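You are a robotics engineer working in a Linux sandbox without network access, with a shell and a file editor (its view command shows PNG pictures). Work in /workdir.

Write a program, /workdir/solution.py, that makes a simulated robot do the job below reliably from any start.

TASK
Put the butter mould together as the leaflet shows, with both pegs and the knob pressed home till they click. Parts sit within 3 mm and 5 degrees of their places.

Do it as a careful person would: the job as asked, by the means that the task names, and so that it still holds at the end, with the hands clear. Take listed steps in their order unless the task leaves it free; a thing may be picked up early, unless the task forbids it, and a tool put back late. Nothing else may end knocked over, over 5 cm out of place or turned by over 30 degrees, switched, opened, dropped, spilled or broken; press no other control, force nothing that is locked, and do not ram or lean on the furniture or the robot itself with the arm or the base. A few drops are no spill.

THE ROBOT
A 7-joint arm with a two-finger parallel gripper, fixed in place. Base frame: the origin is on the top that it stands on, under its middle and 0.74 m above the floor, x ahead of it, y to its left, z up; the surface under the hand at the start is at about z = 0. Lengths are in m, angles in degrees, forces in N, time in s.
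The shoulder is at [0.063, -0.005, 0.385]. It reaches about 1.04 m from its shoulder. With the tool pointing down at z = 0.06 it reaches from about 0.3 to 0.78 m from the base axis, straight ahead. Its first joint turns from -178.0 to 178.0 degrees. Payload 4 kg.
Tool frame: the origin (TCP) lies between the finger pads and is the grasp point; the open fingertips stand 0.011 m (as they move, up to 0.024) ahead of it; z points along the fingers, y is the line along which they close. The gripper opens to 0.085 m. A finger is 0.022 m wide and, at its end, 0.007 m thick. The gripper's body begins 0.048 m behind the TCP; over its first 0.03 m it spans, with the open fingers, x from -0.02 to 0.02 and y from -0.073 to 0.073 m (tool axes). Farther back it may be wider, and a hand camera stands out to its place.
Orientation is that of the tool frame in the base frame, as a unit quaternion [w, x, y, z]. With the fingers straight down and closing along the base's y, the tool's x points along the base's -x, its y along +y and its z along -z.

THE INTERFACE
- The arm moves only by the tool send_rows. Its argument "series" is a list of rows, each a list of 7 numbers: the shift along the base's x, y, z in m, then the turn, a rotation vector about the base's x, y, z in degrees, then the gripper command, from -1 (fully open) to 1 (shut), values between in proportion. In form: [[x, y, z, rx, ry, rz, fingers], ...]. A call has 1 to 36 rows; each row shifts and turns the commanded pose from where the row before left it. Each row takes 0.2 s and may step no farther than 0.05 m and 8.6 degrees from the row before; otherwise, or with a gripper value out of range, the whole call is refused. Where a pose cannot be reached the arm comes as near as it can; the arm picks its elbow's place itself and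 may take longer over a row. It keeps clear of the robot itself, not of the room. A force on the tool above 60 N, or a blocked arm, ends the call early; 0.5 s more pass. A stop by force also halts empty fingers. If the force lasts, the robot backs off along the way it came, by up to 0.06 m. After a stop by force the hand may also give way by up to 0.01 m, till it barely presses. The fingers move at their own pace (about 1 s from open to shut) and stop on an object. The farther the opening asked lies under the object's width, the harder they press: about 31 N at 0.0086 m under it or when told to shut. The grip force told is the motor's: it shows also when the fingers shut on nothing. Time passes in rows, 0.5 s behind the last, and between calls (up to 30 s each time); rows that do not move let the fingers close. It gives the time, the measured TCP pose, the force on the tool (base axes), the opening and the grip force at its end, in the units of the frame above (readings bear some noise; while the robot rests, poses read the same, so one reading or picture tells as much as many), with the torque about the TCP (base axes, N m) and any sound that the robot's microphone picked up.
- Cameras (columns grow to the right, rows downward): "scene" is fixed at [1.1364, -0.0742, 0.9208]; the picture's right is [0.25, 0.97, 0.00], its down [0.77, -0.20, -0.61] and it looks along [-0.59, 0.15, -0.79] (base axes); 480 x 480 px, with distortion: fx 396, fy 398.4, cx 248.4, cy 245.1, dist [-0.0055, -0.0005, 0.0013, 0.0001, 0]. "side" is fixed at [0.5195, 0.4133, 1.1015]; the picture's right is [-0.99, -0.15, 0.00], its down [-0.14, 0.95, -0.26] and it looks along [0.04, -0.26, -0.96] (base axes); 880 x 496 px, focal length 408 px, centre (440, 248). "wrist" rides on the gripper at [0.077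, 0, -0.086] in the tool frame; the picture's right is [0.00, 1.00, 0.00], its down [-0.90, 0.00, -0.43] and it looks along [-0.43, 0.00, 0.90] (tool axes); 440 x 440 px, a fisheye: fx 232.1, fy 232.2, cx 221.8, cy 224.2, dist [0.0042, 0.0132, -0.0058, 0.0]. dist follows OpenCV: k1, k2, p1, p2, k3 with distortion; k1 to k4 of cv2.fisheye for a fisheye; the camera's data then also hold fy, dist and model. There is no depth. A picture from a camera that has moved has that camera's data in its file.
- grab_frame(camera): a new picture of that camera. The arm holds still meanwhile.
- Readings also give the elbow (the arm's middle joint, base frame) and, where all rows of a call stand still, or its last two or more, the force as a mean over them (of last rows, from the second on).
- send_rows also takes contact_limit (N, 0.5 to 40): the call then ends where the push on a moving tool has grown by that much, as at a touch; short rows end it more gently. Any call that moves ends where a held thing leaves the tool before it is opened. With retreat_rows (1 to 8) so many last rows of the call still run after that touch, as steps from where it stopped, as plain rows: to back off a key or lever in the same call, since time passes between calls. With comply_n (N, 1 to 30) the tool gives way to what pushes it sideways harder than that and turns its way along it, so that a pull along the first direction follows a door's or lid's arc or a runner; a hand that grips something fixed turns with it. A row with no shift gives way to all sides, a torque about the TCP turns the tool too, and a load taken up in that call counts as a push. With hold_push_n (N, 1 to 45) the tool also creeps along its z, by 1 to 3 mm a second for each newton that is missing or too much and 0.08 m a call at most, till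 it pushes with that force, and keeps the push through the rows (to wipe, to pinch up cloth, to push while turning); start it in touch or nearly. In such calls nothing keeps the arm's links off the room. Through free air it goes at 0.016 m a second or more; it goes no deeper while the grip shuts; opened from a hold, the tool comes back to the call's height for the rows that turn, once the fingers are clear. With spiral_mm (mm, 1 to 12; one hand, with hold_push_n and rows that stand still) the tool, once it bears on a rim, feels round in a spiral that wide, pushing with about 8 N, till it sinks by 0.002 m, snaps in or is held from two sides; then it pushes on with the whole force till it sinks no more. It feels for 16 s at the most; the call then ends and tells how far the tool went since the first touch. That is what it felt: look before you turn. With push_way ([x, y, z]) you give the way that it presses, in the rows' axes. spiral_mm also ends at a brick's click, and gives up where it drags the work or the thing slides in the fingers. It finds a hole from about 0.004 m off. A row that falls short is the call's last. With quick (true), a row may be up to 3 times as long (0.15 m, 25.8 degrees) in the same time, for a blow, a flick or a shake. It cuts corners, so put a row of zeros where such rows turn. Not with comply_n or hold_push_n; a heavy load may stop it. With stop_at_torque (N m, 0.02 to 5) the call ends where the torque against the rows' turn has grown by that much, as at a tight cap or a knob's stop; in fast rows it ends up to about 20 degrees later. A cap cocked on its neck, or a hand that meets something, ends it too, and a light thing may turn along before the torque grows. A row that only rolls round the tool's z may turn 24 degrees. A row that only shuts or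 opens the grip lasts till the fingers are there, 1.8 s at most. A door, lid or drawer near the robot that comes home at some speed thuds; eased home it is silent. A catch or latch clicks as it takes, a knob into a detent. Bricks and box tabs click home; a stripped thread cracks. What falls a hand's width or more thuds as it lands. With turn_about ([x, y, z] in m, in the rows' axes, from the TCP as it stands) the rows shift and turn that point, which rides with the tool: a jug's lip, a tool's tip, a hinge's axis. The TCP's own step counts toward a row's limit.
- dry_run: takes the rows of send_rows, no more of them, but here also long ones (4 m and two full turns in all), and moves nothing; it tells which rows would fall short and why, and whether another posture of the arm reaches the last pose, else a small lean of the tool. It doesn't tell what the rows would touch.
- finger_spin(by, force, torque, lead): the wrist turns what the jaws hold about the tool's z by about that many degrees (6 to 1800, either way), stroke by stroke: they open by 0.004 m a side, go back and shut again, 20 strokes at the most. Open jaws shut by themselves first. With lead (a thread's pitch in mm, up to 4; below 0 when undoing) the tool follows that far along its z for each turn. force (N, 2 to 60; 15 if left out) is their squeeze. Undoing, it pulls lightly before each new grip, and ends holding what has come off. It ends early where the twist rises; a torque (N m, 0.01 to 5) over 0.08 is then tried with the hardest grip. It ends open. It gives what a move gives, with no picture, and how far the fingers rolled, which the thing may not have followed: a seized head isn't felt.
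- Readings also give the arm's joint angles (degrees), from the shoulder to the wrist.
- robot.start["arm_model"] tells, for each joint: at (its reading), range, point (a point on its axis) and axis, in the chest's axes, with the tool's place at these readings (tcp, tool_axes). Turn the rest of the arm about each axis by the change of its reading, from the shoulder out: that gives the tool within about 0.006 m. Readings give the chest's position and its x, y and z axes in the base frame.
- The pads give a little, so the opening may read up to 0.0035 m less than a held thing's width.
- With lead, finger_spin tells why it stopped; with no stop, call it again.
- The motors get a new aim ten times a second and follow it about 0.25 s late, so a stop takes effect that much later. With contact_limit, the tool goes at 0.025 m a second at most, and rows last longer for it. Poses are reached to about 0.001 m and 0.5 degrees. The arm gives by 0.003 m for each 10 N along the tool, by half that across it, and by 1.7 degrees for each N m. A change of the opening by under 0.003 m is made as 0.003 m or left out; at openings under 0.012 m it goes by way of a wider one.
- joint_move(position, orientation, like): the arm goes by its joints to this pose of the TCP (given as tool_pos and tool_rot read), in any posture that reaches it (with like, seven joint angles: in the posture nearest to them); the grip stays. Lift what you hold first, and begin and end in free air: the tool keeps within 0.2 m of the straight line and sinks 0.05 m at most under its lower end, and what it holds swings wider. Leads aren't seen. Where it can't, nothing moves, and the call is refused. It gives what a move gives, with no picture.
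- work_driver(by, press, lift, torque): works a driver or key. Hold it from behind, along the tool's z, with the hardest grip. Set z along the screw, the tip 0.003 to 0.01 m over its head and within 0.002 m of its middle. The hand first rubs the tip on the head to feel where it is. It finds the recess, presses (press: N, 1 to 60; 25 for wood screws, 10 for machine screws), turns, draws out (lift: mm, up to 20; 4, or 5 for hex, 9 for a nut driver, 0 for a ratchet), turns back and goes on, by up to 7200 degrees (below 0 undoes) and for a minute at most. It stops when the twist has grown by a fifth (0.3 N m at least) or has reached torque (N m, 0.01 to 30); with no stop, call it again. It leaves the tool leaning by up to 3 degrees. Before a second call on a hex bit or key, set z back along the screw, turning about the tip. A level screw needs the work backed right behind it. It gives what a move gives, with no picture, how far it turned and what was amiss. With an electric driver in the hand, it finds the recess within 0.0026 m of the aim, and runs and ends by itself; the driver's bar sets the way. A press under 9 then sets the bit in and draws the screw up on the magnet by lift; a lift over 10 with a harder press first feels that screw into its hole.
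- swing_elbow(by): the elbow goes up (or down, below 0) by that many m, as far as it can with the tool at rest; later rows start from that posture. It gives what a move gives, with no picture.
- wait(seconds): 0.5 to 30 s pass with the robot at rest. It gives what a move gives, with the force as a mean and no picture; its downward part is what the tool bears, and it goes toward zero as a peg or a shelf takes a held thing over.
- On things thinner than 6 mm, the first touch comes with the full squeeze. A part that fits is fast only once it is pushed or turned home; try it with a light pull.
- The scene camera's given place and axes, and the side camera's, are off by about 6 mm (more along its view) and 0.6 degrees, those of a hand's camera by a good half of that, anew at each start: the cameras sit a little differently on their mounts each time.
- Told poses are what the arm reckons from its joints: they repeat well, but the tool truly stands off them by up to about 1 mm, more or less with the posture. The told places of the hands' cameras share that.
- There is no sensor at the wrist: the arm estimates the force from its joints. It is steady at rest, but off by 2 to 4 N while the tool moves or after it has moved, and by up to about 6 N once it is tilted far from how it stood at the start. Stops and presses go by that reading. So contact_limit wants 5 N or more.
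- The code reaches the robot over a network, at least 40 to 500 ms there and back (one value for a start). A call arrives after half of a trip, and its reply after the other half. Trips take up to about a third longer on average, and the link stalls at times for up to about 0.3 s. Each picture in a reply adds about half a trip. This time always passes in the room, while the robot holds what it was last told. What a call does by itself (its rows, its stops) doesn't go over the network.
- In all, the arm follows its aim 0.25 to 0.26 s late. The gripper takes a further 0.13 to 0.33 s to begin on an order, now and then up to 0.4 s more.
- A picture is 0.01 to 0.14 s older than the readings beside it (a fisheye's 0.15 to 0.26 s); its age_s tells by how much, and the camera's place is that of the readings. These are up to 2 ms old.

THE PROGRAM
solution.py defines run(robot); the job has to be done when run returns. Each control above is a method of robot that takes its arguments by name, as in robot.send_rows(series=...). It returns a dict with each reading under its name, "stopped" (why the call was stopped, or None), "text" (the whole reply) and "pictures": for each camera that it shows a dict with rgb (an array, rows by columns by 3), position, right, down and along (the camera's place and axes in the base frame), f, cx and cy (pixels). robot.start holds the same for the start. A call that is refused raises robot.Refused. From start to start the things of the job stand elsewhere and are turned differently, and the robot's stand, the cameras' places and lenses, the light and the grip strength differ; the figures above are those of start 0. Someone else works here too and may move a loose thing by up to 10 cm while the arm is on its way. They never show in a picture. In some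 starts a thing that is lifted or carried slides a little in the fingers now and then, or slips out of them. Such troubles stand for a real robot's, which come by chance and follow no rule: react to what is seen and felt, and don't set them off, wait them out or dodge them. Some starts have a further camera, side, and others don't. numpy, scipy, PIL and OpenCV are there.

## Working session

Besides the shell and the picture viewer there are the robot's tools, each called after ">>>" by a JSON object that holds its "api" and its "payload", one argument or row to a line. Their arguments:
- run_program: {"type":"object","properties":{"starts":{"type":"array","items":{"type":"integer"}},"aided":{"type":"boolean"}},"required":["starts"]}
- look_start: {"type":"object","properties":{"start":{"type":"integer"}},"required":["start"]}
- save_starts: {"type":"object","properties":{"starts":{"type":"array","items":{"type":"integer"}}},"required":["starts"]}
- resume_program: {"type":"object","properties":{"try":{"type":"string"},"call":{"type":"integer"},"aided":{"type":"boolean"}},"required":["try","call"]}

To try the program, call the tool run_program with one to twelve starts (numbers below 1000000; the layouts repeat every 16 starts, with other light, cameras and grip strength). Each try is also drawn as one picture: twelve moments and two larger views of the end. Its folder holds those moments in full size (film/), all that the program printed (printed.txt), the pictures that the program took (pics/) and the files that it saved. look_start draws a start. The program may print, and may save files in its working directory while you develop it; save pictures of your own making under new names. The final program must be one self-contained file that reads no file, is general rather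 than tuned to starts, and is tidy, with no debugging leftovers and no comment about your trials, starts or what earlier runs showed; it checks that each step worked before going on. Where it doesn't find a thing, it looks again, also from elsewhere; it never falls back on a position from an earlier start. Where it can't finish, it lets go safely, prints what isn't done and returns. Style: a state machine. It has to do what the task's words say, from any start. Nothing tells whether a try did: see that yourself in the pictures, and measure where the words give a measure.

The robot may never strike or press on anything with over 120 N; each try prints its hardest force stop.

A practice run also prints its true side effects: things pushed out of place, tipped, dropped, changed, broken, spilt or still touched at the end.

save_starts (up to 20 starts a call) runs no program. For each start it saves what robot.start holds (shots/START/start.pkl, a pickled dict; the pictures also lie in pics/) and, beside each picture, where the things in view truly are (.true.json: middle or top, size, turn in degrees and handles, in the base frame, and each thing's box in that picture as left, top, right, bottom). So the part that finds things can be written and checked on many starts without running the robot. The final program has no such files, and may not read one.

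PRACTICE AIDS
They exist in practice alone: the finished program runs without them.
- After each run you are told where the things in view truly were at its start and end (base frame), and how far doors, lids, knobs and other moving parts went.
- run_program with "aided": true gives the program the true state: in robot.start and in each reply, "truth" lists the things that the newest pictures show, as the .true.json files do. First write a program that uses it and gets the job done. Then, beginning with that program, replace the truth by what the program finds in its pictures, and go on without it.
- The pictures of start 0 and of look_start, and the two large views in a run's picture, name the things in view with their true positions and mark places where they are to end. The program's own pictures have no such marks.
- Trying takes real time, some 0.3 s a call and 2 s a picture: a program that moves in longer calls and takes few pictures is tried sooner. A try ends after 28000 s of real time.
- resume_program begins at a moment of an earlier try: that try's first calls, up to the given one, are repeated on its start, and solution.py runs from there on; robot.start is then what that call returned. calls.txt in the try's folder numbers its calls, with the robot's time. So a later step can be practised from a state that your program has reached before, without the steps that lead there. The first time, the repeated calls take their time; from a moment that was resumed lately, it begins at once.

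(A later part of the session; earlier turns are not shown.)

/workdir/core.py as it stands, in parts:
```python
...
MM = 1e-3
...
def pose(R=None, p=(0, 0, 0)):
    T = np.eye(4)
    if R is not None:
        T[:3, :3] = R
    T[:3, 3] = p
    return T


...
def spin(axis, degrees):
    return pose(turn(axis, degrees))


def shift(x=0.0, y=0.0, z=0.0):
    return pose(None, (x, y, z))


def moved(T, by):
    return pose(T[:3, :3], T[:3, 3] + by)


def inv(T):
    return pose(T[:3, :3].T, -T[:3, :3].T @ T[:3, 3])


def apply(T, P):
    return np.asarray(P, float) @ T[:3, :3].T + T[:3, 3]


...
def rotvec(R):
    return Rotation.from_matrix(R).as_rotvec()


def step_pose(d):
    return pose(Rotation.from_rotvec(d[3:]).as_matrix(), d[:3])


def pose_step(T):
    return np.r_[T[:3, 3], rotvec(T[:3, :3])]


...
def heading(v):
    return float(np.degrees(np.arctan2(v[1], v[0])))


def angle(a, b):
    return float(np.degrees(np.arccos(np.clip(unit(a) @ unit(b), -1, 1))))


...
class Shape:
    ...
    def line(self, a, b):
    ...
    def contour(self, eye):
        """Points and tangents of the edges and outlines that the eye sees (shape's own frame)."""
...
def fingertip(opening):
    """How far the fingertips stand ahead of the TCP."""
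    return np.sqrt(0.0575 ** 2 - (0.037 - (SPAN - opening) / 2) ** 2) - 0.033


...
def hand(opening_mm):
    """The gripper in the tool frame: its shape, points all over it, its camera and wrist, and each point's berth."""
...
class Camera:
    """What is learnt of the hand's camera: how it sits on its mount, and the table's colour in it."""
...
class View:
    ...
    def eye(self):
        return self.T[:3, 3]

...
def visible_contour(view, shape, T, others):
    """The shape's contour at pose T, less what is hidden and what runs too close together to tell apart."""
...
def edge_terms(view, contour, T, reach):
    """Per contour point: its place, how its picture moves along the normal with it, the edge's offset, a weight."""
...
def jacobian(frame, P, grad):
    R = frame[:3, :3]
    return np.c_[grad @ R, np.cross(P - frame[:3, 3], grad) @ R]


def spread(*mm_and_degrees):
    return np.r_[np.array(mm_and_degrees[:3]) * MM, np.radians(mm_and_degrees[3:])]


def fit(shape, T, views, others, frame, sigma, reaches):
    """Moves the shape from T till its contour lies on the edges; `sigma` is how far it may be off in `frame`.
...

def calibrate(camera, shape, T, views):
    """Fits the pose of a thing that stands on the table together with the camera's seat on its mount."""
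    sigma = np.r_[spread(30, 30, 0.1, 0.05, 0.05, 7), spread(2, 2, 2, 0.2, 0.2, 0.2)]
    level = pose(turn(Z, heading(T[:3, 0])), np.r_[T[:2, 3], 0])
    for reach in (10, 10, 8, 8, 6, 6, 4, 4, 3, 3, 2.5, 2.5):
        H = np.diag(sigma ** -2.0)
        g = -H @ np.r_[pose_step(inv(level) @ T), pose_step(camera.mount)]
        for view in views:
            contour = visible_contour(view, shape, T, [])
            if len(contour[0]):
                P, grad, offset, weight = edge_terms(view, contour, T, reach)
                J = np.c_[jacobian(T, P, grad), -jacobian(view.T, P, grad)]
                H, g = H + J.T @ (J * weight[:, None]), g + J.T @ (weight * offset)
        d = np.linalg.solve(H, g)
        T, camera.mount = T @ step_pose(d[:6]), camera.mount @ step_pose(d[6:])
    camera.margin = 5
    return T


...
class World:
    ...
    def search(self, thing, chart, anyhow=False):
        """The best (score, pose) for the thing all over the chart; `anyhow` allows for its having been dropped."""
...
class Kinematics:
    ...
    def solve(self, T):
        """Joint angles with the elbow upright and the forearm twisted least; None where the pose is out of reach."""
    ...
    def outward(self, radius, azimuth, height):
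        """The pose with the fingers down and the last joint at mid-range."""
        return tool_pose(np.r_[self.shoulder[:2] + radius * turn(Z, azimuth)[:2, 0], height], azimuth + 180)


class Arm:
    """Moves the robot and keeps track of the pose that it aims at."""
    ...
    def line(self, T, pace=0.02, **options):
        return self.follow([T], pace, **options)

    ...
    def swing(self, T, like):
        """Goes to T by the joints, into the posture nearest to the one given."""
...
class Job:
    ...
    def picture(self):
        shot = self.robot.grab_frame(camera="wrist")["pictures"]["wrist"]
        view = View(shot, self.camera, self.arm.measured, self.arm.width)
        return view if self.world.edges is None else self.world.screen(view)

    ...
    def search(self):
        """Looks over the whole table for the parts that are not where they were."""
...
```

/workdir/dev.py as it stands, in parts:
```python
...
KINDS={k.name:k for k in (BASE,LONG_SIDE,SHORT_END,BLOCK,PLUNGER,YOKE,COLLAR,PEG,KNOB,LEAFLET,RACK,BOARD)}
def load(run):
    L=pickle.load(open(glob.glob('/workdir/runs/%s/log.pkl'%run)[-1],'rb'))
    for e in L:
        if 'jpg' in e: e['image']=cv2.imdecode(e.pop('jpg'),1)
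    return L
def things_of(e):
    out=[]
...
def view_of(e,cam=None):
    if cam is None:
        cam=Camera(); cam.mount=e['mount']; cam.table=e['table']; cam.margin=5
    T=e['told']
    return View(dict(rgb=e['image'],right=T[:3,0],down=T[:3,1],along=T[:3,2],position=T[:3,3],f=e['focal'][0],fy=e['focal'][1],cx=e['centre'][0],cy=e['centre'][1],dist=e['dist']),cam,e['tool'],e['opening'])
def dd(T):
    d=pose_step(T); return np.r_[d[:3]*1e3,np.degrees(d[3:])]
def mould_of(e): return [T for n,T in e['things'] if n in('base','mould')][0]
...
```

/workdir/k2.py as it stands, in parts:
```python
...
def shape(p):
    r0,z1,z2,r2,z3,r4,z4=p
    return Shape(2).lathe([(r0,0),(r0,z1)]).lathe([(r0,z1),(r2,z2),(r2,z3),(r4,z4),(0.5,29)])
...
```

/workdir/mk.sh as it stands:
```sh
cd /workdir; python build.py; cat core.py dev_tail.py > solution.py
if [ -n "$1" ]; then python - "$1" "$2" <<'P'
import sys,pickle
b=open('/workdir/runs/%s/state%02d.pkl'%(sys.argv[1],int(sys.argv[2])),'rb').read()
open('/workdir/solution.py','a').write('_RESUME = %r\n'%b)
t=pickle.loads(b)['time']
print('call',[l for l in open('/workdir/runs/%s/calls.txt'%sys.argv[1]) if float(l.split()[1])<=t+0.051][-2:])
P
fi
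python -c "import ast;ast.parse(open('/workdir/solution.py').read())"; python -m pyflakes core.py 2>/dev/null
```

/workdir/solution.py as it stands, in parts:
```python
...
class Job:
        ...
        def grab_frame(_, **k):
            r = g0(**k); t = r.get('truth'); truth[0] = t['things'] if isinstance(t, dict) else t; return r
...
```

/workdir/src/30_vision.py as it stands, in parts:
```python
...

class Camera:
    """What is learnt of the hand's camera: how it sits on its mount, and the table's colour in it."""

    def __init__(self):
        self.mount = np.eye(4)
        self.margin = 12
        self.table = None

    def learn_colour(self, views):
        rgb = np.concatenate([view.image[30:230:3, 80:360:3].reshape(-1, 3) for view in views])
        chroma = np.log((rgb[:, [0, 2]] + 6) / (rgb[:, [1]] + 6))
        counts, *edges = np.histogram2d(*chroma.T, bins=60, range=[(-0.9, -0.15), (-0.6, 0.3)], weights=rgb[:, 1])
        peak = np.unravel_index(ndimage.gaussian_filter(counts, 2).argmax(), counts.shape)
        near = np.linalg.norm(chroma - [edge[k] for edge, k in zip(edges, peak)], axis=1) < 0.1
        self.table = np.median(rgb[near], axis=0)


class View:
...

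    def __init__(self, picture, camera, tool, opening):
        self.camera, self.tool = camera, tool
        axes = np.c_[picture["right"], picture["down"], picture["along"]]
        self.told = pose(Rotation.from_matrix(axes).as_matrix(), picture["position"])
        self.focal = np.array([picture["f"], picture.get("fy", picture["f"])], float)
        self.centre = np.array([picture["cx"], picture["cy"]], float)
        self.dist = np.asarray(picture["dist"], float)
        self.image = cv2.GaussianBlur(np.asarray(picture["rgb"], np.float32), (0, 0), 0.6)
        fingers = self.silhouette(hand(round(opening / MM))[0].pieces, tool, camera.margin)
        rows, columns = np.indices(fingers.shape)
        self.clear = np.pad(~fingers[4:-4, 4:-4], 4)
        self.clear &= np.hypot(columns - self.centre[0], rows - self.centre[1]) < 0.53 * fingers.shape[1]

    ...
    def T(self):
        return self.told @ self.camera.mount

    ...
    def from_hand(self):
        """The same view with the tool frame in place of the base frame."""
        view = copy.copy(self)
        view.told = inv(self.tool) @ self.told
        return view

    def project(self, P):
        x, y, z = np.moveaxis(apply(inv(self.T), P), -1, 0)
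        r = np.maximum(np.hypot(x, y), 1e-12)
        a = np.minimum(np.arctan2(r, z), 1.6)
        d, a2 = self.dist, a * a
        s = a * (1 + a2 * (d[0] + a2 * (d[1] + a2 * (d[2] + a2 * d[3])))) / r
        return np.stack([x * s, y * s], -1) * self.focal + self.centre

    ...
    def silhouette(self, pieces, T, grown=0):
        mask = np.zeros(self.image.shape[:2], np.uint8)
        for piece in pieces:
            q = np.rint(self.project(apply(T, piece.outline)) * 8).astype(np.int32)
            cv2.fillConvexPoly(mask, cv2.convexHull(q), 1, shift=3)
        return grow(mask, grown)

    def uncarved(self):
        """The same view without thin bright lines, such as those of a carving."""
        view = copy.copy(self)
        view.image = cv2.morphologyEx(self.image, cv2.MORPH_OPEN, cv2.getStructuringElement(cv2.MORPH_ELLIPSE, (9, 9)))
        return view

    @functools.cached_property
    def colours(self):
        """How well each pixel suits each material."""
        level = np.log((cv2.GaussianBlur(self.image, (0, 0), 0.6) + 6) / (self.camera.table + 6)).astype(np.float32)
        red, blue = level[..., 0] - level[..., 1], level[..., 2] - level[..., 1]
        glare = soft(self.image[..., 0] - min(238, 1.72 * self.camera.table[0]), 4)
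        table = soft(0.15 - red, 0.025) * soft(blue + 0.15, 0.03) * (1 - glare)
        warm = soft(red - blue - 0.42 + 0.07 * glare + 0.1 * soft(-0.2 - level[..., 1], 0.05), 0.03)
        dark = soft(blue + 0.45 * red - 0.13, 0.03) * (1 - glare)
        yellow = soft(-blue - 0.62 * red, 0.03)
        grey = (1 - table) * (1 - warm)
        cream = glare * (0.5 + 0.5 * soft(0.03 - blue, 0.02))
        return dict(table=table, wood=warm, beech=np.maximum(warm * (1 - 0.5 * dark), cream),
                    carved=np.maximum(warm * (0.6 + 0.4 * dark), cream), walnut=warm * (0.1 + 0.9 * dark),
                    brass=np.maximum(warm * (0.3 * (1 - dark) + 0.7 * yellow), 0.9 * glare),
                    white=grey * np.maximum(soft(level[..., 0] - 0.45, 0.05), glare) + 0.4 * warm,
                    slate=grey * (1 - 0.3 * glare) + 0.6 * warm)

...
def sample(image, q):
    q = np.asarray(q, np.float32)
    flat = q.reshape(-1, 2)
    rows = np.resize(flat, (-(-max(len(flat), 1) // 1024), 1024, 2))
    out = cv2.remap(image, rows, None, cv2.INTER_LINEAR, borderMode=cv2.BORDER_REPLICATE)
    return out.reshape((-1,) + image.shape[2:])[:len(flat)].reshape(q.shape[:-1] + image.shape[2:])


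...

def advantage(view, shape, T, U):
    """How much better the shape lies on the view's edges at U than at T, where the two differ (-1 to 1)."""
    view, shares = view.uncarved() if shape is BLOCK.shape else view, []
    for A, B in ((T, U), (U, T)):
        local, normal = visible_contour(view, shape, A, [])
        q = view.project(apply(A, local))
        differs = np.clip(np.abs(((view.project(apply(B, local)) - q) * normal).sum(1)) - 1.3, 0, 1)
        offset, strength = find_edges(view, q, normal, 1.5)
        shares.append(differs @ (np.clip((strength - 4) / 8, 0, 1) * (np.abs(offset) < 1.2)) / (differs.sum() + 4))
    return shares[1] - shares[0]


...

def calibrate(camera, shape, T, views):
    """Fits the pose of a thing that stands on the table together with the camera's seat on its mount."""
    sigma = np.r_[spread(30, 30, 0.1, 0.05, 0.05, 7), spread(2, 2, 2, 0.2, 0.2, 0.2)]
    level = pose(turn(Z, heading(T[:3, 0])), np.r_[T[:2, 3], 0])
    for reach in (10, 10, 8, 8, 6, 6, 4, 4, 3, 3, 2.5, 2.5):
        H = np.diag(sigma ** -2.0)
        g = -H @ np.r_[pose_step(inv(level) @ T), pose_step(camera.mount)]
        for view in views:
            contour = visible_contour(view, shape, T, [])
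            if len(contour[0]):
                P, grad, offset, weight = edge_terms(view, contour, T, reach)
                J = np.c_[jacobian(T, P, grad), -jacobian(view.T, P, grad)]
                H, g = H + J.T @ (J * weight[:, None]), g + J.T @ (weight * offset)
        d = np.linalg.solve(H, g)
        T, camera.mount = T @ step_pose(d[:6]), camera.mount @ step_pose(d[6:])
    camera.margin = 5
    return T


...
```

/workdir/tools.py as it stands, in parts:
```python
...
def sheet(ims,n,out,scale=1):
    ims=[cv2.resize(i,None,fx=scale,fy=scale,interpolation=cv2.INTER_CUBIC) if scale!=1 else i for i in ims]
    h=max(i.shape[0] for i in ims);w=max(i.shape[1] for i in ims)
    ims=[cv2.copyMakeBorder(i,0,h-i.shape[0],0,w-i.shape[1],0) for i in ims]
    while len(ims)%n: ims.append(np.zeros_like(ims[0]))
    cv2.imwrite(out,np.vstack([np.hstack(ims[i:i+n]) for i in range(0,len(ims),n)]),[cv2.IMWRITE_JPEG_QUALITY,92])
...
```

View /workdir/v/a.jpg

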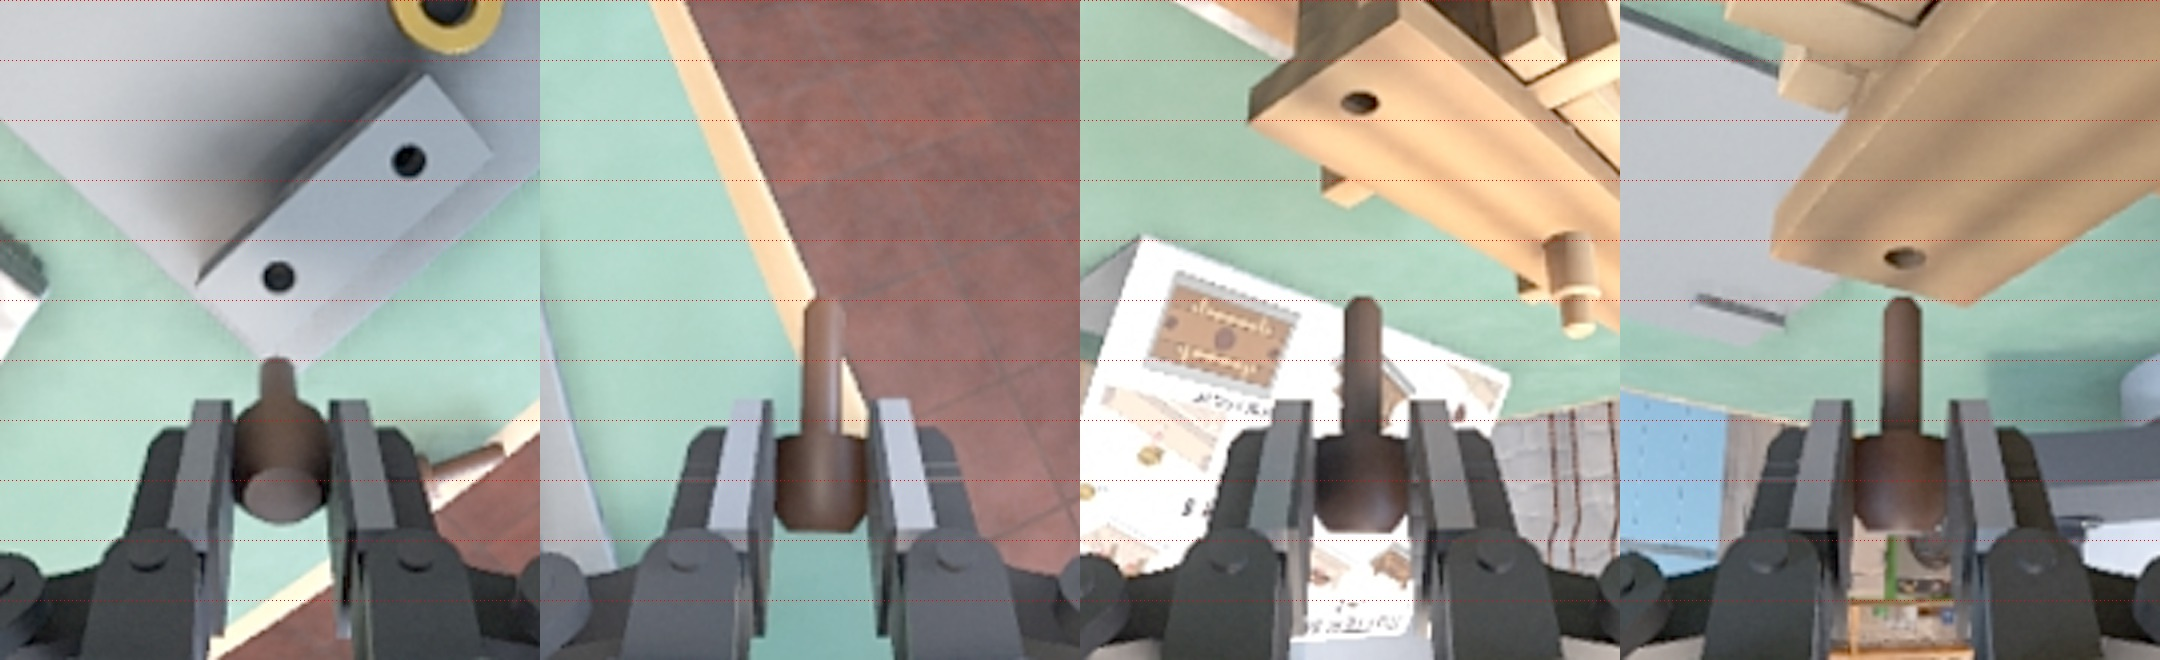

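```bash
cd /workdir; cat explib.py | head -60; ls runs/00*/*.pkl runs/012_start25/*.pkl; sed -n 14,22p runs/015_start11/calls.txt
```

```text
import numpy as np, cv2, pickle, json
from scipy.spatial.transform import Rotation as Rot
def quat2R(q): return Rot.from_quat([q[1],q[2],q[3],q[0]]).as_matrix()
def R2quat(R):
    q=Rot.from_matrix(R).as_quat(); return [float(q[3]),float(q[0]),float(q[1]),float(q[2])]
def Rz(a): return Rot.from_euler('z',a,degrees=True).as_matrix()
DOWN=np.diag([-1.,1,-1])
CAMP=np.array([0.077,0,-0.086]); CAMR=np.array([[0,1,0],[-0.9026,0,-0.4305],[-0.4305,0,0.9026]]).T
def tool_for_cam(pos,along,down):
    along=np.array(along,float);along/=np.linalg.norm(along)
    down=np.array(down,float);down-=along*(down@along);down/=np.linalg.norm(down)
    right=np.cross(down,along)
    Rc=np.c_[right,down,along]
    R=Rc@CAMR.T
    R=Rot.from_matrix(R).as_matrix()
    return np.array(pos)-R@CAMP,R
class Arm:
    def __init__(s,robot):
        s.r=robot; s.last=robot.start; s.g=-1; s.shots=[]
        s.p=np.array(s.last['tool_pos']); s.R=quat2R(s.last['tool_rot'])
    def go(s,p,R=None,g=None,step=0.04,**kw):
        p=np.array(p,float); R=s.R if R is None else R
        if g is not None: s.g=g
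        rv=Rot.from_matrix(R@s.R.T).as_rotvec(degrees=True); d=p-s.p
        n=int(max(1,np.ceil(np.linalg.norm(d)/step),np.ceil(np.linalg.norm(rv)/8)))
        row=[*map(float,d/n),*map(float,rv/n),float(s.g)]
        while n>0:
            k=min(n,36); s.last=s.r.send_rows(series=[row]*k,**kw); n-=k
        s.p=p; s.R=R
        if np.linalg.norm(p-s.last['tool_pos'])>0.004 or s.last['stopped']:
            print('SHORT',p.round(4),'->',s.last['tool_pos'],s.last['stopped'],s.last['contact_force'],s.last['joint angles'],s.last['gripper_width'])
            s.p=np.array(s.last['tool_pos']); s.R=quat2R(s.last['tool_rot'])
        return s.last
    def shot(s,name,cam='wrist'):
        r=s.r.grab_frame(camera=cam); p=r['pictures'][cam]
        s.shots.append((name,p,s.last['tool_pos'],s.last['tool_rot'],r.get('truth')))
        return p
    def save(s): pickle.dump(s.shots,open('shots.pkl','wb'))
    def look(s,name,tgt,yaw,el,d,lift=None):
        # camera looks toward heading yaw, el degrees below horizontal
        e=np.radians(el); h=np.array([np.cos(np.radians(yaw)),np.sin(np.radians(yaw)),0])
        al=h*np.cos(e)-np.array([0,0,1])*np.sin(e)
        dn=h*np.sin(e)+np.array([0,0,1])*np.cos(e)
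        p,R=tool_for_cam(np.array(tgt)-al*d,al,dn)
        if lift:
            s.go([s.p[0],s.p[1],max(lift,s.p[2])]); 
            y0=getattr(s,'yaw',0); n=int(abs(yaw-y0)//100)+1; p0=s.p.copy()
            for i in range(1,n+1): s.go(p0+(np.array([p[0],p[1],max(lift,p[2])])-p0)*i/n,Rz(y0+(yaw-y0)*i/n)@DOWN)
        s.yaw=yaw
        s.go(p,R); s.go(p,R); return s.shot(name)
runs/003_start0/shots.pkl
runs/004_start0/shots.pkl
runs/005_start0/shots.pkl
runs/006_start0/shots.pkl
runs/006_start15/shots.pkl
runs/008_start3/shots.pkl
runs/012_start25/survey.pkl
14 21.1 s joint_move
15 22.1 s send_rows
16 22.1 s grab_frame
17 24.3 s send_rows
18 24.4 s grab_frame
19 26.6 s send_rows
20 26.6 s grab_frame
21 57.2 s joint_move
22 59.4 s send_rows
```

```bash
cd /workdir; cat core.py > solution.py; cat >> solution.py <<'E'


def run(robot):
    np.set_printoptions(precision=2, suppress=True, linewidth=200)
    arm = Arm(robot); K = arm.kinematics
    def tool(r):
        w, x, y, z = r["tool_rot"]; return pose(Rotation.from_quat([x, y, z, w]).as_matrix(), r["tool_pos"])
    def cam(p): return pose(Rotation.from_matrix(np.c_[p["right"], p["down"], p["along"]]).as_matrix(), p["position"])
    d = lambda T: np.r_[pose_step(T)[:3] * 1e3, np.degrees(pose_step(T)[3:])]
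    A = inv(arm.measured) @ cam(robot.start["pictures"]["wrist"])
    for k, (r, az, h, yaw, pitch) in enumerate(((.45, 0, .3, 0, 0), (.45, 30, .25, 60, 0), (.5, 10, .25, -90, 0), (.5, 10, .3, -90, 45), (.6, 0, .25, 0, -30))):
        T = K.outward(r, az, h) @ spin(Z, yaw) @ spin(Y, pitch)
        arm.swing(moved(T, .05 * Z), K.solve(moved(T, .05 * Z))); arm.line(T, .025)
        M = arm.measured
        g = robot.grab_frame(camera="wrist")
        if k == 0: print([x for x in g], g["text"][:300])
        print(k, "stale", d(inv(A) @ inv(M) @ cam(g["pictures"]["wrist"])))
        if "tool_rot" in g: print("  own", d(inv(A) @ inv(tool(g)) @ cam(g["pictures"]["wrist"])), "moved", d(inv(M) @ tool(g)))
        w = robot.wait(seconds=1.0); g2 = robot.grab_frame(camera="wrist")
        print("  waited", d(inv(A) @ inv(tool(w)) @ cam(g2["pictures"]["wrist"])), "tool moved", d(inv(M) @ tool(w)), "cam moved", d(inv(cam(g["pictures"]["wrist"])) @ cam(g2["pictures"]["wrist"])))
E
```

```text
(no output)
```

>>> {"api": "run_program", "payload": {
  "starts": [11],
  "aided": true
}}

```text
start 11: the program crashed; ended at 35 s after 20 calls; force stops 0; side effects: none; picture: runs/016_start11/film.png
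truly, at the start (base frame, m): butter mould base middle [0.482, 0.149, 0.045], turned 140.0 degrees; long side middle [0.676, -0.094, 0.04], turned 140.0 degrees; short end middle [0.745, -0.012, 0.037], turned 140.0 degrees; long side middle [0.71, -0.053, 0.04], turned 140.0 degrees; short end middle [0.78, 0.03, 0.037], turned 140.0 degrees; carved block middle [0.349, 0.319, 0.018], turned 134.0 degrees; plunger middle [0.182, 0.483, 0.044], turned -134.0 degrees; yoke middle [0.243, 0.303, 0.022], turned 134.0 degrees; stop collar middle [0.348, 0.405, 0.014], turned 32.0 degrees; yoke peg middle [0.429, 0.358, 0.031], turned 134.0 degrees; yoke peg middle [0.51, 0.421, 0.009], turned 22.0 degrees; plunger knob middle [0.333, 0.468, 0.023], turned -125.0 degrees; leaflet middle [0.389, -0.256, 0.133], turned 139.0 degrees; slotted board middle [0.728, -0.032, 0.009], turned 140.0 degrees
truly, at the end (base frame, m): butter mould base middle [0.482, 0.149, 0.045], turned 140.0 degrees; long side middle [0.676, -0.094, 0.04], turned 140.0 degrees; short end middle [0.745, -0.012, 0.037], turned 140.0 degrees; long side middle [0.71, -0.053, 0.04], turned 140.0 degrees; short end middle [0.78, 0.03, 0.037], turned 140.0 degrees; carved block middle [0.349, 0.319, 0.018], turned 134.0 degrees; plunger middle [0.182, 0.483, 0.044], turned -134.0 degrees; yoke middle [0.243, 0.303, 0.022], turned 134.0 degrees; stop collar middle [0.348, 0.405, 0.014], turned 32.0 degrees; yoke peg middle [0.429, 0.358, 0.031], turned 134.0 degrees; yoke peg middle [0.51, 0.421, 0.009], turned 22.0 degrees; plunger knob middle [0.333, 0.468, 0.023], turned -125.0 degrees; slotted board middle [0.728, -0.032, 0.009], turned 140.0 degrees; leaflet middle [0.389, -0.256, 0.133],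 turned 139.0 degrees
['stopped', 'text', 'taken', 'truth', 'pictures'] taken
0 stale [-0.76 -0.49 -0.    0.07  0.02  0.01]
  waited [-0.86 -0.49 -0.    0.07  0.02  0.03] tool moved [-0.   0.2 -0.   0.   0.   0. ] cam moved [ 0.1   0.   -0.    0.    0.    0.02]
1 stale [-1.06  0.03  0.06  0.12  0.   -0.07]
  waited [-1.06  0.03  0.06  0.13 -0.01 -0.08] tool moved [-0.14 -0.04 -0.2   0.    0.    0.  ] cam moved [-0.04  0.21 -0.12  0.01 -0.01 -0.01]
2 stale [-0.53 -0.23 -0.    0.09  0.09  0.04]
  waited [-0.38 -0.46 -0.    0.03  0.06  0.03] tool moved [-0.12  0.08 -0.3  -0.09  0.07 -0.  ] cam moved [ 0.1   0.14 -0.26  0.01  0.04  0.02]
3 stale [-0.17  0.46  0.02  0.11  0.12 -0.04]
  waited [-0.25  0.35  0.06  0.07  0.14 -0.05] tool moved [ 0.06  0.1  -0.08  0.    0.    0.  ] cam moved [ 0.02 -0.13 -0.06 -0.04  0.02 -0.01]
Traceback (most recent call last):
  File "solution.py", line 1770, in run
    arm.swing(moved(T, .05 * Z), K.solve(moved(T, .05 * Z))); arm.line(T, .025)
    ~~~~~~~~~^^^^^^^^^^^^^^^^^^^^^^^^^^^^^^^^^^^^^^^^^^^^^^^
  File "solution.py", line 1097, in swing
    self.reading = self.robot.joint_move(position=T[:3, 3].tolist(), orientation=[w, x, y, z], like=like.tolist())
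                                                                                                    ^^^^^^^^^^^
AttributeError: 'NoneType' object has no attribute 'tolist'
```

```bash
cd /workdir; cat > k5.py <<'E'
from dev import *
for run in ('015_start11','015_start15','015_start1','015_start0'):
    L=load(run)
    A=np.array([np.c_[e['tool'][:3,:3],np.eye(3)] for e in L]).reshape(-1,6); y=np.array([e['told'][:3,3]-e['tool'][:3,3] for e in L]).ravel()*1e3
    a=np.linalg.lstsq(A[:,:3],y,rcond=None)[0]; r0=y-A[:,:3]@a
    c=np.linalg.lstsq(A,y,rcond=None)[0]; r=y-A@c
    # with told rotation instead of the tool's
    B=np.array([np.c_[e['told'][:3,:3],np.eye(3)] for e in L]).reshape(-1,6); c2=np.linalg.lstsq(B,y,rcond=None)[0]; r2=y-B@c2
    print(run,a,r0.reshape(-1,3).std(0),'|',c,r.reshape(-1,3).std(0),'|',c2[3:],r2.reshape(-1,3).std(0))
    R0=L[0]['tool'][:3,:3].T@L[0]['told'][:3,:3]
    w=np.array([np.degrees(rotvec(e['told'][:3,:3]@R0.T@e['tool'][:3,:3].T)) for e in L]); print('   rot',w.mean(0),w.std(0))
    # truth: held part against the tool and against the camera
E
python k5.py
```

```text
015_start11 [ 76.94  -0.09 -85.25] [0.23 0.25 0.18] | [ 76.79  -0.   -86.14   0.17   0.37  -0.92] [0.17 0.19 0.16] | [ 0.26  0.38 -0.92] [0.16 0.16 0.16]
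   rot [-0.01 -0.05  0.04] [0.06 0.06 0.05]
015_start15 [ 76.63   0.11 -85.32] [0.28 0.28 0.23] | [ 76.8    0.01 -86.17  -0.15  -0.36  -0.88] [0.2  0.17 0.21] | [-0.3  -0.26 -0.91] [0.17 0.17 0.22]
   rot [ 0.16  0.07 -0.01] [0.11 0.12 0.06]
015_start1 [ 76.77  -0.22 -85.24] [0.25 0.24 0.22] | [ 76.8    0.02 -86.84  -0.23   0.39  -1.59] [0.2  0.19 0.22] | [-0.16  0.22 -1.81] [0.18 0.16 0.24]
   rot [-0.1  -0.02  0.07] [0.06 0.05 0.04]
015_start0 [ 76.7   -0.17 -85.18] [0.21 0.24 0.21] | [ 76.76  -0.03 -86.58  -0.11   0.37  -1.41] [0.18 0.2  0.2 ] | [-0.02  0.49 -1.45] [0.18 0.18 0.2 ]
   rot [ 0.02 -0.07 -0.06] [0.09 0.11 0.05]
```

```bash
cd /workdir; cat > k6.py <<'E'
from dev import *
for run in ('015_start11','015_start15'):
    L=load(run); cam=Camera(); cam.mount=L[-1]['mount'].copy(); cam.table=L[-1]['table']; cam.margin=5
    E=[e for e in L if e['state'] in('calibrate',) or e['state']=='align' and e['part'] in('peg','knob') ]
    V=[view_of(e,cam) for e in E]; TH=[things_of(e) for e in E]
    tr=[t for t in L[8]['truth'] if 'base' in t['name']][0]; print(tr['centre'],tr['yaw'],[round(angle(e['tool'][:3,2],-Z)) for e in E])
    T=mould_of(L[12]).copy(); print(dd(T)[:3],dd(cam.mount))
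    sigma=np.r_[spread(30,30,5,.05,.05,7),spread(4,4,4,.3,.3,.3)]
    for reach in (5,4,4,3,3,2.5,2.5):
        H=np.diag(sigma**-2.); g=np.zeros(12)
        for v,th in zip(V,TH):
            m=[t for t in th if t.kind.name in('base','mould')][0]
            if m.T[0,0]*T[0,0]+m.T[1,0]*T[1,0]<0: print('flip')
            c=visible_contour(v,m.kind.shape,T,[t for t in th if t is not m and t.kind.holds])
            if len(c[0]):
                P,grad,off,w=edge_terms(v,c,T,reach); J=np.c_[jacobian(T,P,grad),-jacobian(v.T,P,grad)]
                H=H+J.T@(J*w[:,None]); g=g+J.T@(w*off)
        d=np.linalg.solve(H,g); T=T@step_pose(d[:6]); cam.mount=cam.mount@step_pose(d[6:])
    print(dd(T)[:3],dd(cam.mount))
    for v,th,e in zip(V,TH,E):
        m=[t for t in th if t.kind.name in('base','mould')][0]
        U,s=fit(m.kind.shape,T,[v],[t for t in th if t is not m and t.kind.holds],T,spread(2,2,2,.02,.02,.5),(4,3,2.5,2.5)); print('  ',e['n'],round(angle(e['tool'][:3,2],-Z)),((U[:3,3]-T[:3,3])*1e3).round(1),round(s,2),end='')
    print()
E
python k6.py
```

```text
[0.482, 0.149, 0.045] 140.0 [0, 0, 0, 0, 0, 0, 0, 45, 43, 43, 43, 48, 47, 48, 3, 3, 3]
[481.81 148.92   0.01] [-0.33  4.23  5.   -0.06 -0.12 -0.04]
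[481.94 148.88  -0.86] [ 0.02  3.91  6.09 -0.05 -0.21 -0.08]
   7 0 [-0.   0.  -0.2] 0.78   8 0 [-0.2  0.  -0.4] 0.74   9 0 [-0.3 -0.2 -0.2] 0.78   10 0 [-0.4  0.2 -0.3] 0.74   81 0 [ 0.2 -0.2  0.3] 0.6   82 0 [-0.1  0.1  0.6] 0.58   83 0 [-0.1 -0.1  0.4] 0.61   90 45 [0.2 0.5 0.3] 0.56   91 43 [-0.3 -0.4 -0.7] 0.56   92 43 [-0.1 -0.  -0.1] 0.55   93 43 [ 0.1  0.1 -0. ] 0.57   94 48 [0.2 0.3 0.2] 0.54   95 47 [0.2 0.  0.1] 0.5   96 48 [-0.2 -0.3  0.1] 0.44   113 3 [0.2 0.3 0.2] 0.59   114 3 [0.4 0.4 0.4] 0.61   115 3 [-0.2  0.1  0.3] 0.6
[0.42, 0.132, 0.045] -134.0 [0, 0, 0, 0, 53, 45, 39, 38, 39, 39, 45, 44, 45, 53, 52, 52, 52, 51, 45, 45, 55, 37, 37, 37]
[419.31 132.12   0.  ] [-0.93  2.35  2.12  0.19  0.17  0.09]
[419.29 132.2   -1.5 ] [-1.08  1.1   3.75  0.1   0.17  0.22]
   7 0 [-0.  -0.1 -0.4] 0.66   8 0 [ 0.1 -0.2 -0.4] 0.71   9 0 [-0.   0.  -0.3] 0.69   10 0 [-0.  -0.  -0.5] 0.71   83 53 [0.3 0.1 0. ] 0.48   88 45 [ 0.2 -0.1  0.2] 0.5   89 39 [-0.4 -0.4 -0.5] 0.49   90 38 [-0.3 -0.3 -0.4] 0.44   91 39 [-0.3 -0.4 -0.1] 0.4   92 39 [ 0.1 -0.   0.3] 0.59   93 45 [-0.  -0.1  0.5] 0.53   94 44 [ 0.1 -0.2  0.2] 0.5   95 45 [ 0.1 -0.3  0.2] 0.53   110 53 [0.  0.4 0.6] 0.65   111 52 [-0.1  0.6  0.6] 0.64   112 52 [-0.   0.6  0.7] 0.64   113 52 [-0.1  0.3  0.6] 0.65   114 51 [-0.2  0.3  0.6] 0.64   134 45 [ 0.1 -0.1 -0.3] 0.54   135 45 [ 0.  -0.1 -0.1] 0.51   140 55 [0.3 0.3 0.2] 0.48   145 37 [ 0.2  0.1 -0.3] 0.54   146 37 [ 0.1 -0.1 -0.1] 0.52   147 37 [-0.1 -0.  -0. ] 0.53
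```

```bash
cd /workdir; sed -e 's/^    L=load(run); cam=Camera()/    L=load(run); lev=L[0]["told"][:3,:3].T@(L[0]["told"][:3,3]-L[0]["tool"][:3,3])\n    for e in L: e["told"][:3,3]=e["tool"][:3,3]+e["told"][:3,:3]@lev\n    cam=Camera()/' k6.py > k7.py; python k7.py
```

```text
[0.482, 0.149, 0.045] 140.0 [0, 0, 0, 0, 0, 0, 0, 45, 43, 43, 43, 48, 47, 48, 3, 3, 3]
[481.81 148.92   0.01] [-0.33  4.23  5.   -0.06 -0.12 -0.04]
[481.72 148.53   0.16] [ 0.18  4.74  5.18 -0.05 -0.18 -0.09]
   7 0 [ 0.  -0.1 -0.1] 0.78   8 0 [-0.3  0.1 -0.5] 0.76   9 0 [-0.2 -0.1 -0.4] 0.79   10 0 [-0.2  0.1 -0.5] 0.75   81 0 [ 0.2 -0.3  0.3] 0.6   82 0 [0.  0.2 0.5] 0.58   83 0 [-0.1 -0.2  0.4] 0.6   90 45 [-0.   0.7  0.8] 0.56   91 43 [-0.2 -0.1 -0.4] 0.58   92 43 [ 0.1 -0.1 -0.2] 0.57   93 43 [-0.1  0.   0.1] 0.58   94 48 [0.3 0.2 0.3] 0.54   95 47 [0.2 0.1 0.2] 0.5   96 48 [-0.2 -0.2 -0.1] 0.44   113 3 [0.1 0.2 0.4] 0.59   114 3 [0.2 0.2 0.4] 0.61   115 3 [-0.3  0.2  0.2] 0.61
[0.42, 0.132, 0.045] -134.0 [0, 0, 0, 0, 53, 45, 39, 38, 39, 39, 45, 44, 45, 53, 52, 52, 52, 51, 45, 45, 55, 37, 37, 37]
[419.31 132.12   0.  ] [-0.93  2.35  2.12  0.19  0.17  0.09]
[419.64 132.46  -0.72] [-1.64  1.11  2.95  0.09  0.15  0.25]
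   7 0 [ 0.   0.1 -0.4] 0.66   8 0 [ 0.2 -0.  -0.7] 0.7   9 0 [ 0.1 -0.  -0.3] 0.7   10 0 [ 0.1  0.1 -0.1] 0.71   83 53 [ 0.1 -0.   0.1] 0.51   88 45 [-0.1  0.  -0. ] 0.5   89 39 [-0.5 -0.4 -0.7] 0.49   90 38 [-0.3 -0.3 -0.2] 0.45   91 39 [-0.  -0.7 -0. ] 0.39   92 39 [-0.  -0.1 -0. ] 0.59   93 45 [-0.2 -0.1  0.3] 0.53   94 44 [-0.  -0.3  0.1] 0.46   95 45 [-0.  -0.3  0.2] 0.53   110 53 [0.1 0.5 0.6] 0.65   111 52 [0.1 0.5 0.6] 0.63   112 52 [0.  0.5 0.7] 0.63   113 52 [-0.1  0.4  0.6] 0.65   114 51 [0.  0.3 0.6] 0.64   134 45 [-0.1  0.  -0.2] 0.54   135 45 [-0.  -0.2  0.1] 0.51   140 55 [0.3 0.2 0. ] 0.49   145 37 [ 0.2  0.2 -0.1] 0.54   146 37 [-0.1  0.3  0.3] 0.53   147 37 [-0.1 -0.2 -0.1] 0.52
```

```bash
cd /workdir; python - <<'E'
s=open('src/30_vision.py').read()
s=s.replace('''    def __init__(self):
        self.mount = np.eye(4)
''','''    def __init__(self, picture, tool):
        self.nominal = inv(tool) @ pose(axes_of(picture), picture["position"])
        self.mount = np.eye(4)
''')
s=s.replace('''class Camera:
    """What is learnt of the hand's camera: how it sits on its mount, and the table's colour in it."""
''','''def axes_of(picture):
    return Rotation.from_matrix(np.c_[picture["right"], picture["down"], picture["along"]]).as_matrix()


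class Camera:
    """The hand's camera: its told place in the tool frame, how it sits off that, and the table's colour in it."""
''')
s=s.replace('''    def __init__(self, picture, camera, tool, opening):
        self.camera, self.tool = camera, tool
        axes = np.c_[picture["right"], picture["down"], picture["along"]]
        self.told = pose(Rotation.from_matrix(axes).as_matrix(), picture["position"])
''','''    def __init__(self, picture, camera, tcp, opening):
        self.camera, self.tool = camera, pose(axes_of(picture) @ camera.nominal[:3, :3].T, tcp)
''')
s=s.replace("[0].pieces, tool, camera.margin)","[0].pieces, self.tool, camera.margin)")
s=s.replace("return self.told @ self.camera.mount","return self.tool @ self.camera.nominal @ self.camera.mount")
s=s.replace("view.told = inv(self.tool) @ self.told","view.tool = np.eye(4)")
open('src/30_vision.py','w').write(s)
s=open('dev.py').read()
s=s.replace('''        if 'jpg' in e: e['image']=cv2.imdecode(e.pop('jpg'),1)
''','''        if 'jpg' in e: e['image']=cv2.imdecode(e.pop('jpg'),1)
        e.setdefault('nominal',inv(L[0]['tool'])@L[0].get('told',np.eye(4))); e.setdefault('told',e['tool']@e['nominal'])
''')
s=s.replace("cam=Camera(); cam.mount","cam=Camera.__new__(Camera); cam.nominal=e['nominal']; cam.mount").replace("cam,e['tool'],e['opening'])","cam,e['tool'][:3,3],e['opening'])")
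open('dev.py','w').write(s)
E
sh mk.sh; python s1.py 015_start11 015_start15 015_start1 015_start0 > v/s1.txt;  python -c "
import sys,re
rows=[l.rstrip() for l in open('v/s1.txt')]
for l in rows:
    m=re.search(r'null (\S+) far (\S+)@',l); a,b=map(float,m.groups())
    if b>a-0.08: print(re.sub(' +',' ',l))
import numpy as np
print(np.histogram([float(re.search(r'best (\S+)',l).group(1)) for l in rows],np.arange(-2.25,5,.5))[0])
"
```

```text
start11 36 li long si true [ 0.6 -0.4 0.5] best 10.0 null 0.47 far 0.47@10.0 SLID
start11 37 al long si true [ 0.3 0.6 -0.3] best 0.5 null 0.52 far 0.45@10.0
start11 38 al long si true [ 0.9 -0.1 0.1] best 10.0 null 0.44 far 0.44@10.0 SLID
start11 39 al long si true [ 0.9 -0.5 0. ] best 10.0 null 0.45 far 0.47@10.0 SLID
start11 40 al long si true [ 0.6 -0.4 -0.1] best 10.0 null 0.46 far 0.47@10.0 SLID
start11 41 al long si true [ 0.7 -0.4 -0.4] best 10.0 null 0.45 far 0.48@10.0 SLID
start11 42 al long si true [0.1 0. 0.5] best 10.0 null 0.46 far 0.47@10.0 SLID
start11 43 al long si true [0.3 0. 0.1] best 10.0 null 0.45 far 0.47@10.0 SLID
start15 15 al carved true [-0.1 -0.1 0.1] best 0.5 null 0.59 far 0.55@4.5
start15 70 li yoke true [-0.7 -0.3 0.7] best -2.0 null 0.27 far 0.24@3.5
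start15 72 al yoke true [-0.4 0. 0. ] best -2.0 null 0.31 far 0.28@3.0
start15 73 al yoke true [-0.5 0.1 -0.3] best -2.0 null 0.31 far 0.29@3.0
start15 78 li peg true [-1.4 -0.3 0.3] best -2.0 null 0.22 far 0.18@8.5
start15 82 li peg true [ 0.7 -0.4 0.7] best -2.0 null 0.36 far 0.29@3.5
start15 110 al peg true [-2.4 0.1 1.5] best 2.5 null 0.47 far 0.70@2.5 SLID
start15 111 al peg true [-2.1 -0.1 1.7] best 2.5 null 0.45 far 0.70@2.5 SLID
start15 112 al peg true [-1.8 -0.1 1.5] best 3.0 null 0.45 far 0.68@3.0 SLID
start15 113 al peg true [-1.6 -0.5 1.8] best 2.5 null 0.44 far 0.69@2.5 SLID
start15 114 al peg true [-1.3 -0.4 1.6] best 2.0 null 0.55 far 0.64@2.5 SLID
start15 139 li knob true [-0.5 -0.5 3.8] best 1.0 null 0.49 far 0.47@2.5
start15 144 li knob true [ 0.5 -0.4 2.5] best 2.5 null 0.44 far 0.60@2.5 SLID
start1 68 al yoke true [0.8 0.1 6.5] best 6.0 null 0.11 far 0.78@6.0 SLID
start1 69 al yoke true [-0.1 0.4 7.1] best 6.0 null 0.15 far 0.76@6.0 SLID
start0 14 li carved true [-0.5 -0.6 -0.3] best 3.5 null 0.51 far 0.59@3.5 SLID
start0 15 al carved true [-0.1 0.3 2.8] best 2.5 null 0.26 far 0.43@2.5 SLID
start0 16 al carved true [-1.1 0.2 3.6] best 2.5 null 0.28 far 0.51@2.5 SLID
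start0 17 al carved true [-1.1 0.1 2.9] best -1.5 null 0.42 far 0.42@2.5
start0 18 al carved true [-1.1 -0.1 3.5] best 1.5 null 0.42 far 0.41@2.5
[ 9  5  9 24 24 31 39  5  1  6  1  1  0  0]
```

```bash
cd /workdir; python - <<'E'
s=open('src/30_vision.py').read()
a=s.index('def advantage('); b=s.index('def calibrate(')
s=s[:a]+'''class Likeness:
    """How a held part looks from the hand. It keeps to the same pixels for as long as it doesn't slide."""

    SLIDES = np.array(list(itertools.product(np.arange(-4, 18, 0.5), (0, 1.5, -1.5, 3, -3),
                                             (0, 3, -3, 6, -6, 10, -10, 15, -15, 21, -21, 28, -28))))

    def __init__(self, view, kind, seat):
        inside = view.silhouette(kind.shape.pieces, seat, 1) & view.clear
        strength = np.linalg.norm(view.grain, axis=2) * inside
        best = np.argsort(-strength, axis=None)[:min(inside.sum() // 2, 2400):2]
        self.pixels = np.c_[np.unravel_index(best, inside.shape)][:, ::-1]
        self.grain = view.grain.reshape(-1, 2)[best]
        self.points = apply(seat, np.r_[kind.shape.contour(apply(inv(seat), view.eye))[0]])
        self.nearest = cKDTree(view.project(self.points)).query(self.pixels)[1]

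    def slide(self, view, pads):
        """The move by which the part has plainly slid since, or None; z of the frame `pads` points down."""
        moves = np.array([pads @ shift(along * MM, 0, down * MM) @ spin(Y, degrees) @ inv(pads)
                          for down, along, degrees in self.SLIDES])
        flow = view.project(self.points @ moves[:, :3, :3].transpose(0, 2, 1) + moves[:, None, :3, 3]) - view.project(self.points)
        grain = sample(view.grain * view.clear[..., None], self.pixels + flow[:, self.nearest])
        match = (grain * self.grain).sum((1, 2)) / (self.grain ** 2).sum()
        down, along, degrees = self.SLIDES.T
        still = (np.abs(down) < 0.7) & (along == 0) & (degrees == 0)
        odd = np.where(still, 0, 0.04 + 0.003 * np.abs(down) + 0.03 * (np.abs(along) + np.maximum(-down, 0))
                       + 0.04 * np.abs(degrees) ** 0.4)
        best = np.argmax(match * (1 - odd))
        self.debug = match[still].max(), match[~still].max(), self.SLIDES[best], match[best]
        return None if still[best] else moves[best]


'''+s[b:]
s=s.replace('''    @functools.cached_property
    def colours(self):''','''    @functools.cached_property
    def grain(self):
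        """The direction of the edge at each pixel, as a vector of twice its angle that is short where there is none."""
        level = np.sqrt(self.image + 10)
        across, down = cv2.Sobel(level, -1, 1, 0) / 8, cv2.Sobel(level, -1, 0, 1) / 8
        doubled = np.dstack([(across ** 2 - down ** 2).sum(2), (2 * across * down).sum(2)])
        return doubled / ((across ** 2 + down ** 2).sum(2)[..., None] + 0.2 ** 2)

    @functools.cached_property
    def colours(self):''')
open('src/30_vision.py','w').write(s)
E
sh mk.sh; cat > s2.py <<'E'
from dev import *
import sys,time
names={'collar':'stop collar','peg':'yoke peg','knob':'plunger knob'}
for run in sys.argv[1:]:
    L=load(run)
    for e in L:
        if e['state'] in('lift','align') and e['grip'] is not None and 'plan_grip' in e:
            k=KINDS[e['part']]; v=view_of(e); seat=inv(e['plan_grip']); down=-v.tool[2,:3]
            if e['state']=='lift': lk=Likeness(v.from_hand(),k,seat); continue
            pads=shift(z=fingertip(e['width'])-10*MM)@spin(Y,heading((down[2],down[0])))
            t0=time.time(); mv=lk.slide(v.from_hand(),pads); d=lk.debug
            print(run[4:],e['n'],k.name[:7],'still %.2f other %.2f'%d[:2],d[2],'%.2f'%d[3],'SLID' if mv is not None else '', len(lk.pixels),'%.1f'%(time.time()-t0))
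E
python s2.py 015_start11 015_start15 015_start1 015_start0 > v/s1.txt;  python -c "
import sys,re
rows=[l.rstrip() for l in open('v/s1.txt')]; print(len(rows))
for l in rows:
    m=re.search(r'still (\S+) other (\S+)',l); a,b=map(float,m.groups())
    if b>a-0.005 or a<.5: print(re.sub(' +',' ',l))
"
```

```text
126
start11 66 plunger still 0.65 other 0.67 [0. 0. 0.] 0.65 1200 0.5
start11 67 plunger still 0.65 other 0.69 [0. 0. 0.] 0.65 1200 0.4
start11 90 peg still 0.55 other 0.55 [0. 0. 0.] 0.55 372 0.2
start11 92 peg still 0.52 other 0.54 [0. 0. 0.] 0.52 372 0.2
start11 93 peg still 0.52 other 0.55 [0. 0. 0.] 0.52 372 0.2
start11 94 peg still 0.47 other 0.50 [0. 0. 0.] 0.47 372 0.2
start11 95 peg still 0.50 other 0.51 [0. 0. 0.] 0.50 372 0.2
start11 96 peg still 0.49 other 0.53 [0. 0. 0.] 0.49 372 0.2
start11 114 knob still 0.62 other 0.62 [0. 0. 0.] 0.62 864 0.3
start15 63 plunger still 0.46 other 0.46 [0. 0. 0.] 0.46 1200 0.4
start15 64 plunger still 0.51 other 0.52 [0. 0. 0.] 0.51 1200 0.4
start15 65 plunger still 0.55 other 0.57 [0. 0. 0.] 0.55 1200 0.4
start15 83 peg still 0.51 other 0.52 [-0.5 0. 0. ] 0.51 364 0.2
start15 88 peg still 0.66 other 0.66 [0. 0. 0.] 0.66 353 0.2
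start15 90 peg still 0.73 other 0.73 [0.5 0. 0. ] 0.73 353 0.2
start15 93 peg still 0.59 other 0.61 [0. 0. 0.] 0.59 353 0.2
start15 95 peg still 0.60 other 0.60 [0. 0. 0.] 0.60 353 0.2
start15 112 peg still 0.46 other 0.46 [0. 0. 0.] 0.46 218 0.1
start15 113 peg still 0.50 other 0.51 [0. 0. 0.] 0.50 218 0.2
start15 114 peg still 0.48 other 0.47 [0. 0. 0.] 0.48 218 0.1
start15 122 collar still 0.53 other 0.53 [0. 0. 0.] 0.53 579 0.2
start15 134 knob still 0.36 other 0.37 [0. 0. 0.] 0.36 760 0.2
start15 135 knob still 0.42 other 0.40 [0. 0. 0.] 0.42 760 0.3
start15 140 knob still 0.40 other 0.40 [0. 0. 0.] 0.40 744 0.3
start1 39 short e still 0.42 other 0.41 [0. 0. 0.] 0.42 852 0.3
start1 40 short e still 0.48 other 0.46 [0. 0. 0.] 0.48 852 0.3
start1 41 short e still 0.43 other 0.43 [-0.5 0. 0. ] 0.43 852 0.3
start1 42 short e still 0.45 other 0.45 [0. 0. 0.] 0.45 852 0.4
start1 43 short e still 0.46 other 0.46 [-0.5 0. 0. ] 0.46 852 0.3
start1 68 yoke still 0.35 other 0.80 [6. 0. 0.] 0.80 SLID 1200 0.3
start1 69 yoke still 0.36 other 0.77 [5.5 0. 0. ] 0.77 SLID 1200 0.3
start0 15 carved still 0.54 other 0.92 [3.5 0. 0. ] 0.92 SLID 1200 0.4
start0 16 carved still 0.56 other 0.92 [3.5 0. 0. ] 0.92 SLID 1200 0.5
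start0 17 carved still 0.55 other 0.90 [3.5 0. 0. ] 0.90 SLID 1200 0.4
start0 18 carved still 0.56 other 0.92 [3.5 0. 0. ] 0.92 SLID 1200 0.4
```

```bash
cd /workdir; cat > k8.py <<'E'
from dev import *
import tools
L=load('015_start11'); ims=[]
for n in (53,54,55,56):
    e=L[n]; v=view_of(e); R=[T for nm,T in e['things'] if nm=='slotted board'][0]
    for z in ((8,) if n!=56 else (8,18)):
        x,y=np.meshgrid(np.arange(-100,100,.4),np.arange(120,-120,-.4)); P=apply(R,np.dstack([x,y,x*0+z])*MM)
        im=sample(e['image'].astype(np.float32),v.project(P))[...,::-1]; im=np.clip((im-im.mean())*1.8+130,0,255).astype(np.uint8).copy()
        for k in range(-100,100,20): cv2.line(im,(int((k+100)/.4),0),(int((k+100)/.4),12),(0,0,255),1); cv2.putText(im,str(k),(int((k+100)/.4),25),0,.4,(0,0,255),1)
        for k in range(-100,120,20): cv2.line(im,(0,int((120-k)/.4)),(12,int((120-k)/.4)),(0,0,255),1); cv2.putText(im,str(k),(14,int((120-k)/.4)+4),0,.4,(0,0,255),1)
        ims.append(im); print(n,(apply(inv(R),v.eye)*1e3).round(0))
tools.sheet([ims[0],ims[3],ims[4]],3,'/workdir/v/a.jpg',1)
print([t for t in L[53]['truth'] if 'board' in t['name']])
E
python k8.py
```

```text
53 [-46. -57. 216.]
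54 [  23. -132.  216.]
55 [ 96. -79. 213.]
56 [ 85. -80. 217.]
56 [ 85. -80. 217.]
[{'name': 'slotted board', 'centre': [0.728, -0.032, 0.009], 'size': [0.18, 0.22, 0.018], 'yaw': 140.0, 'tilt': 0, 'foot_top_z': [0.0, 0.018]}]
```

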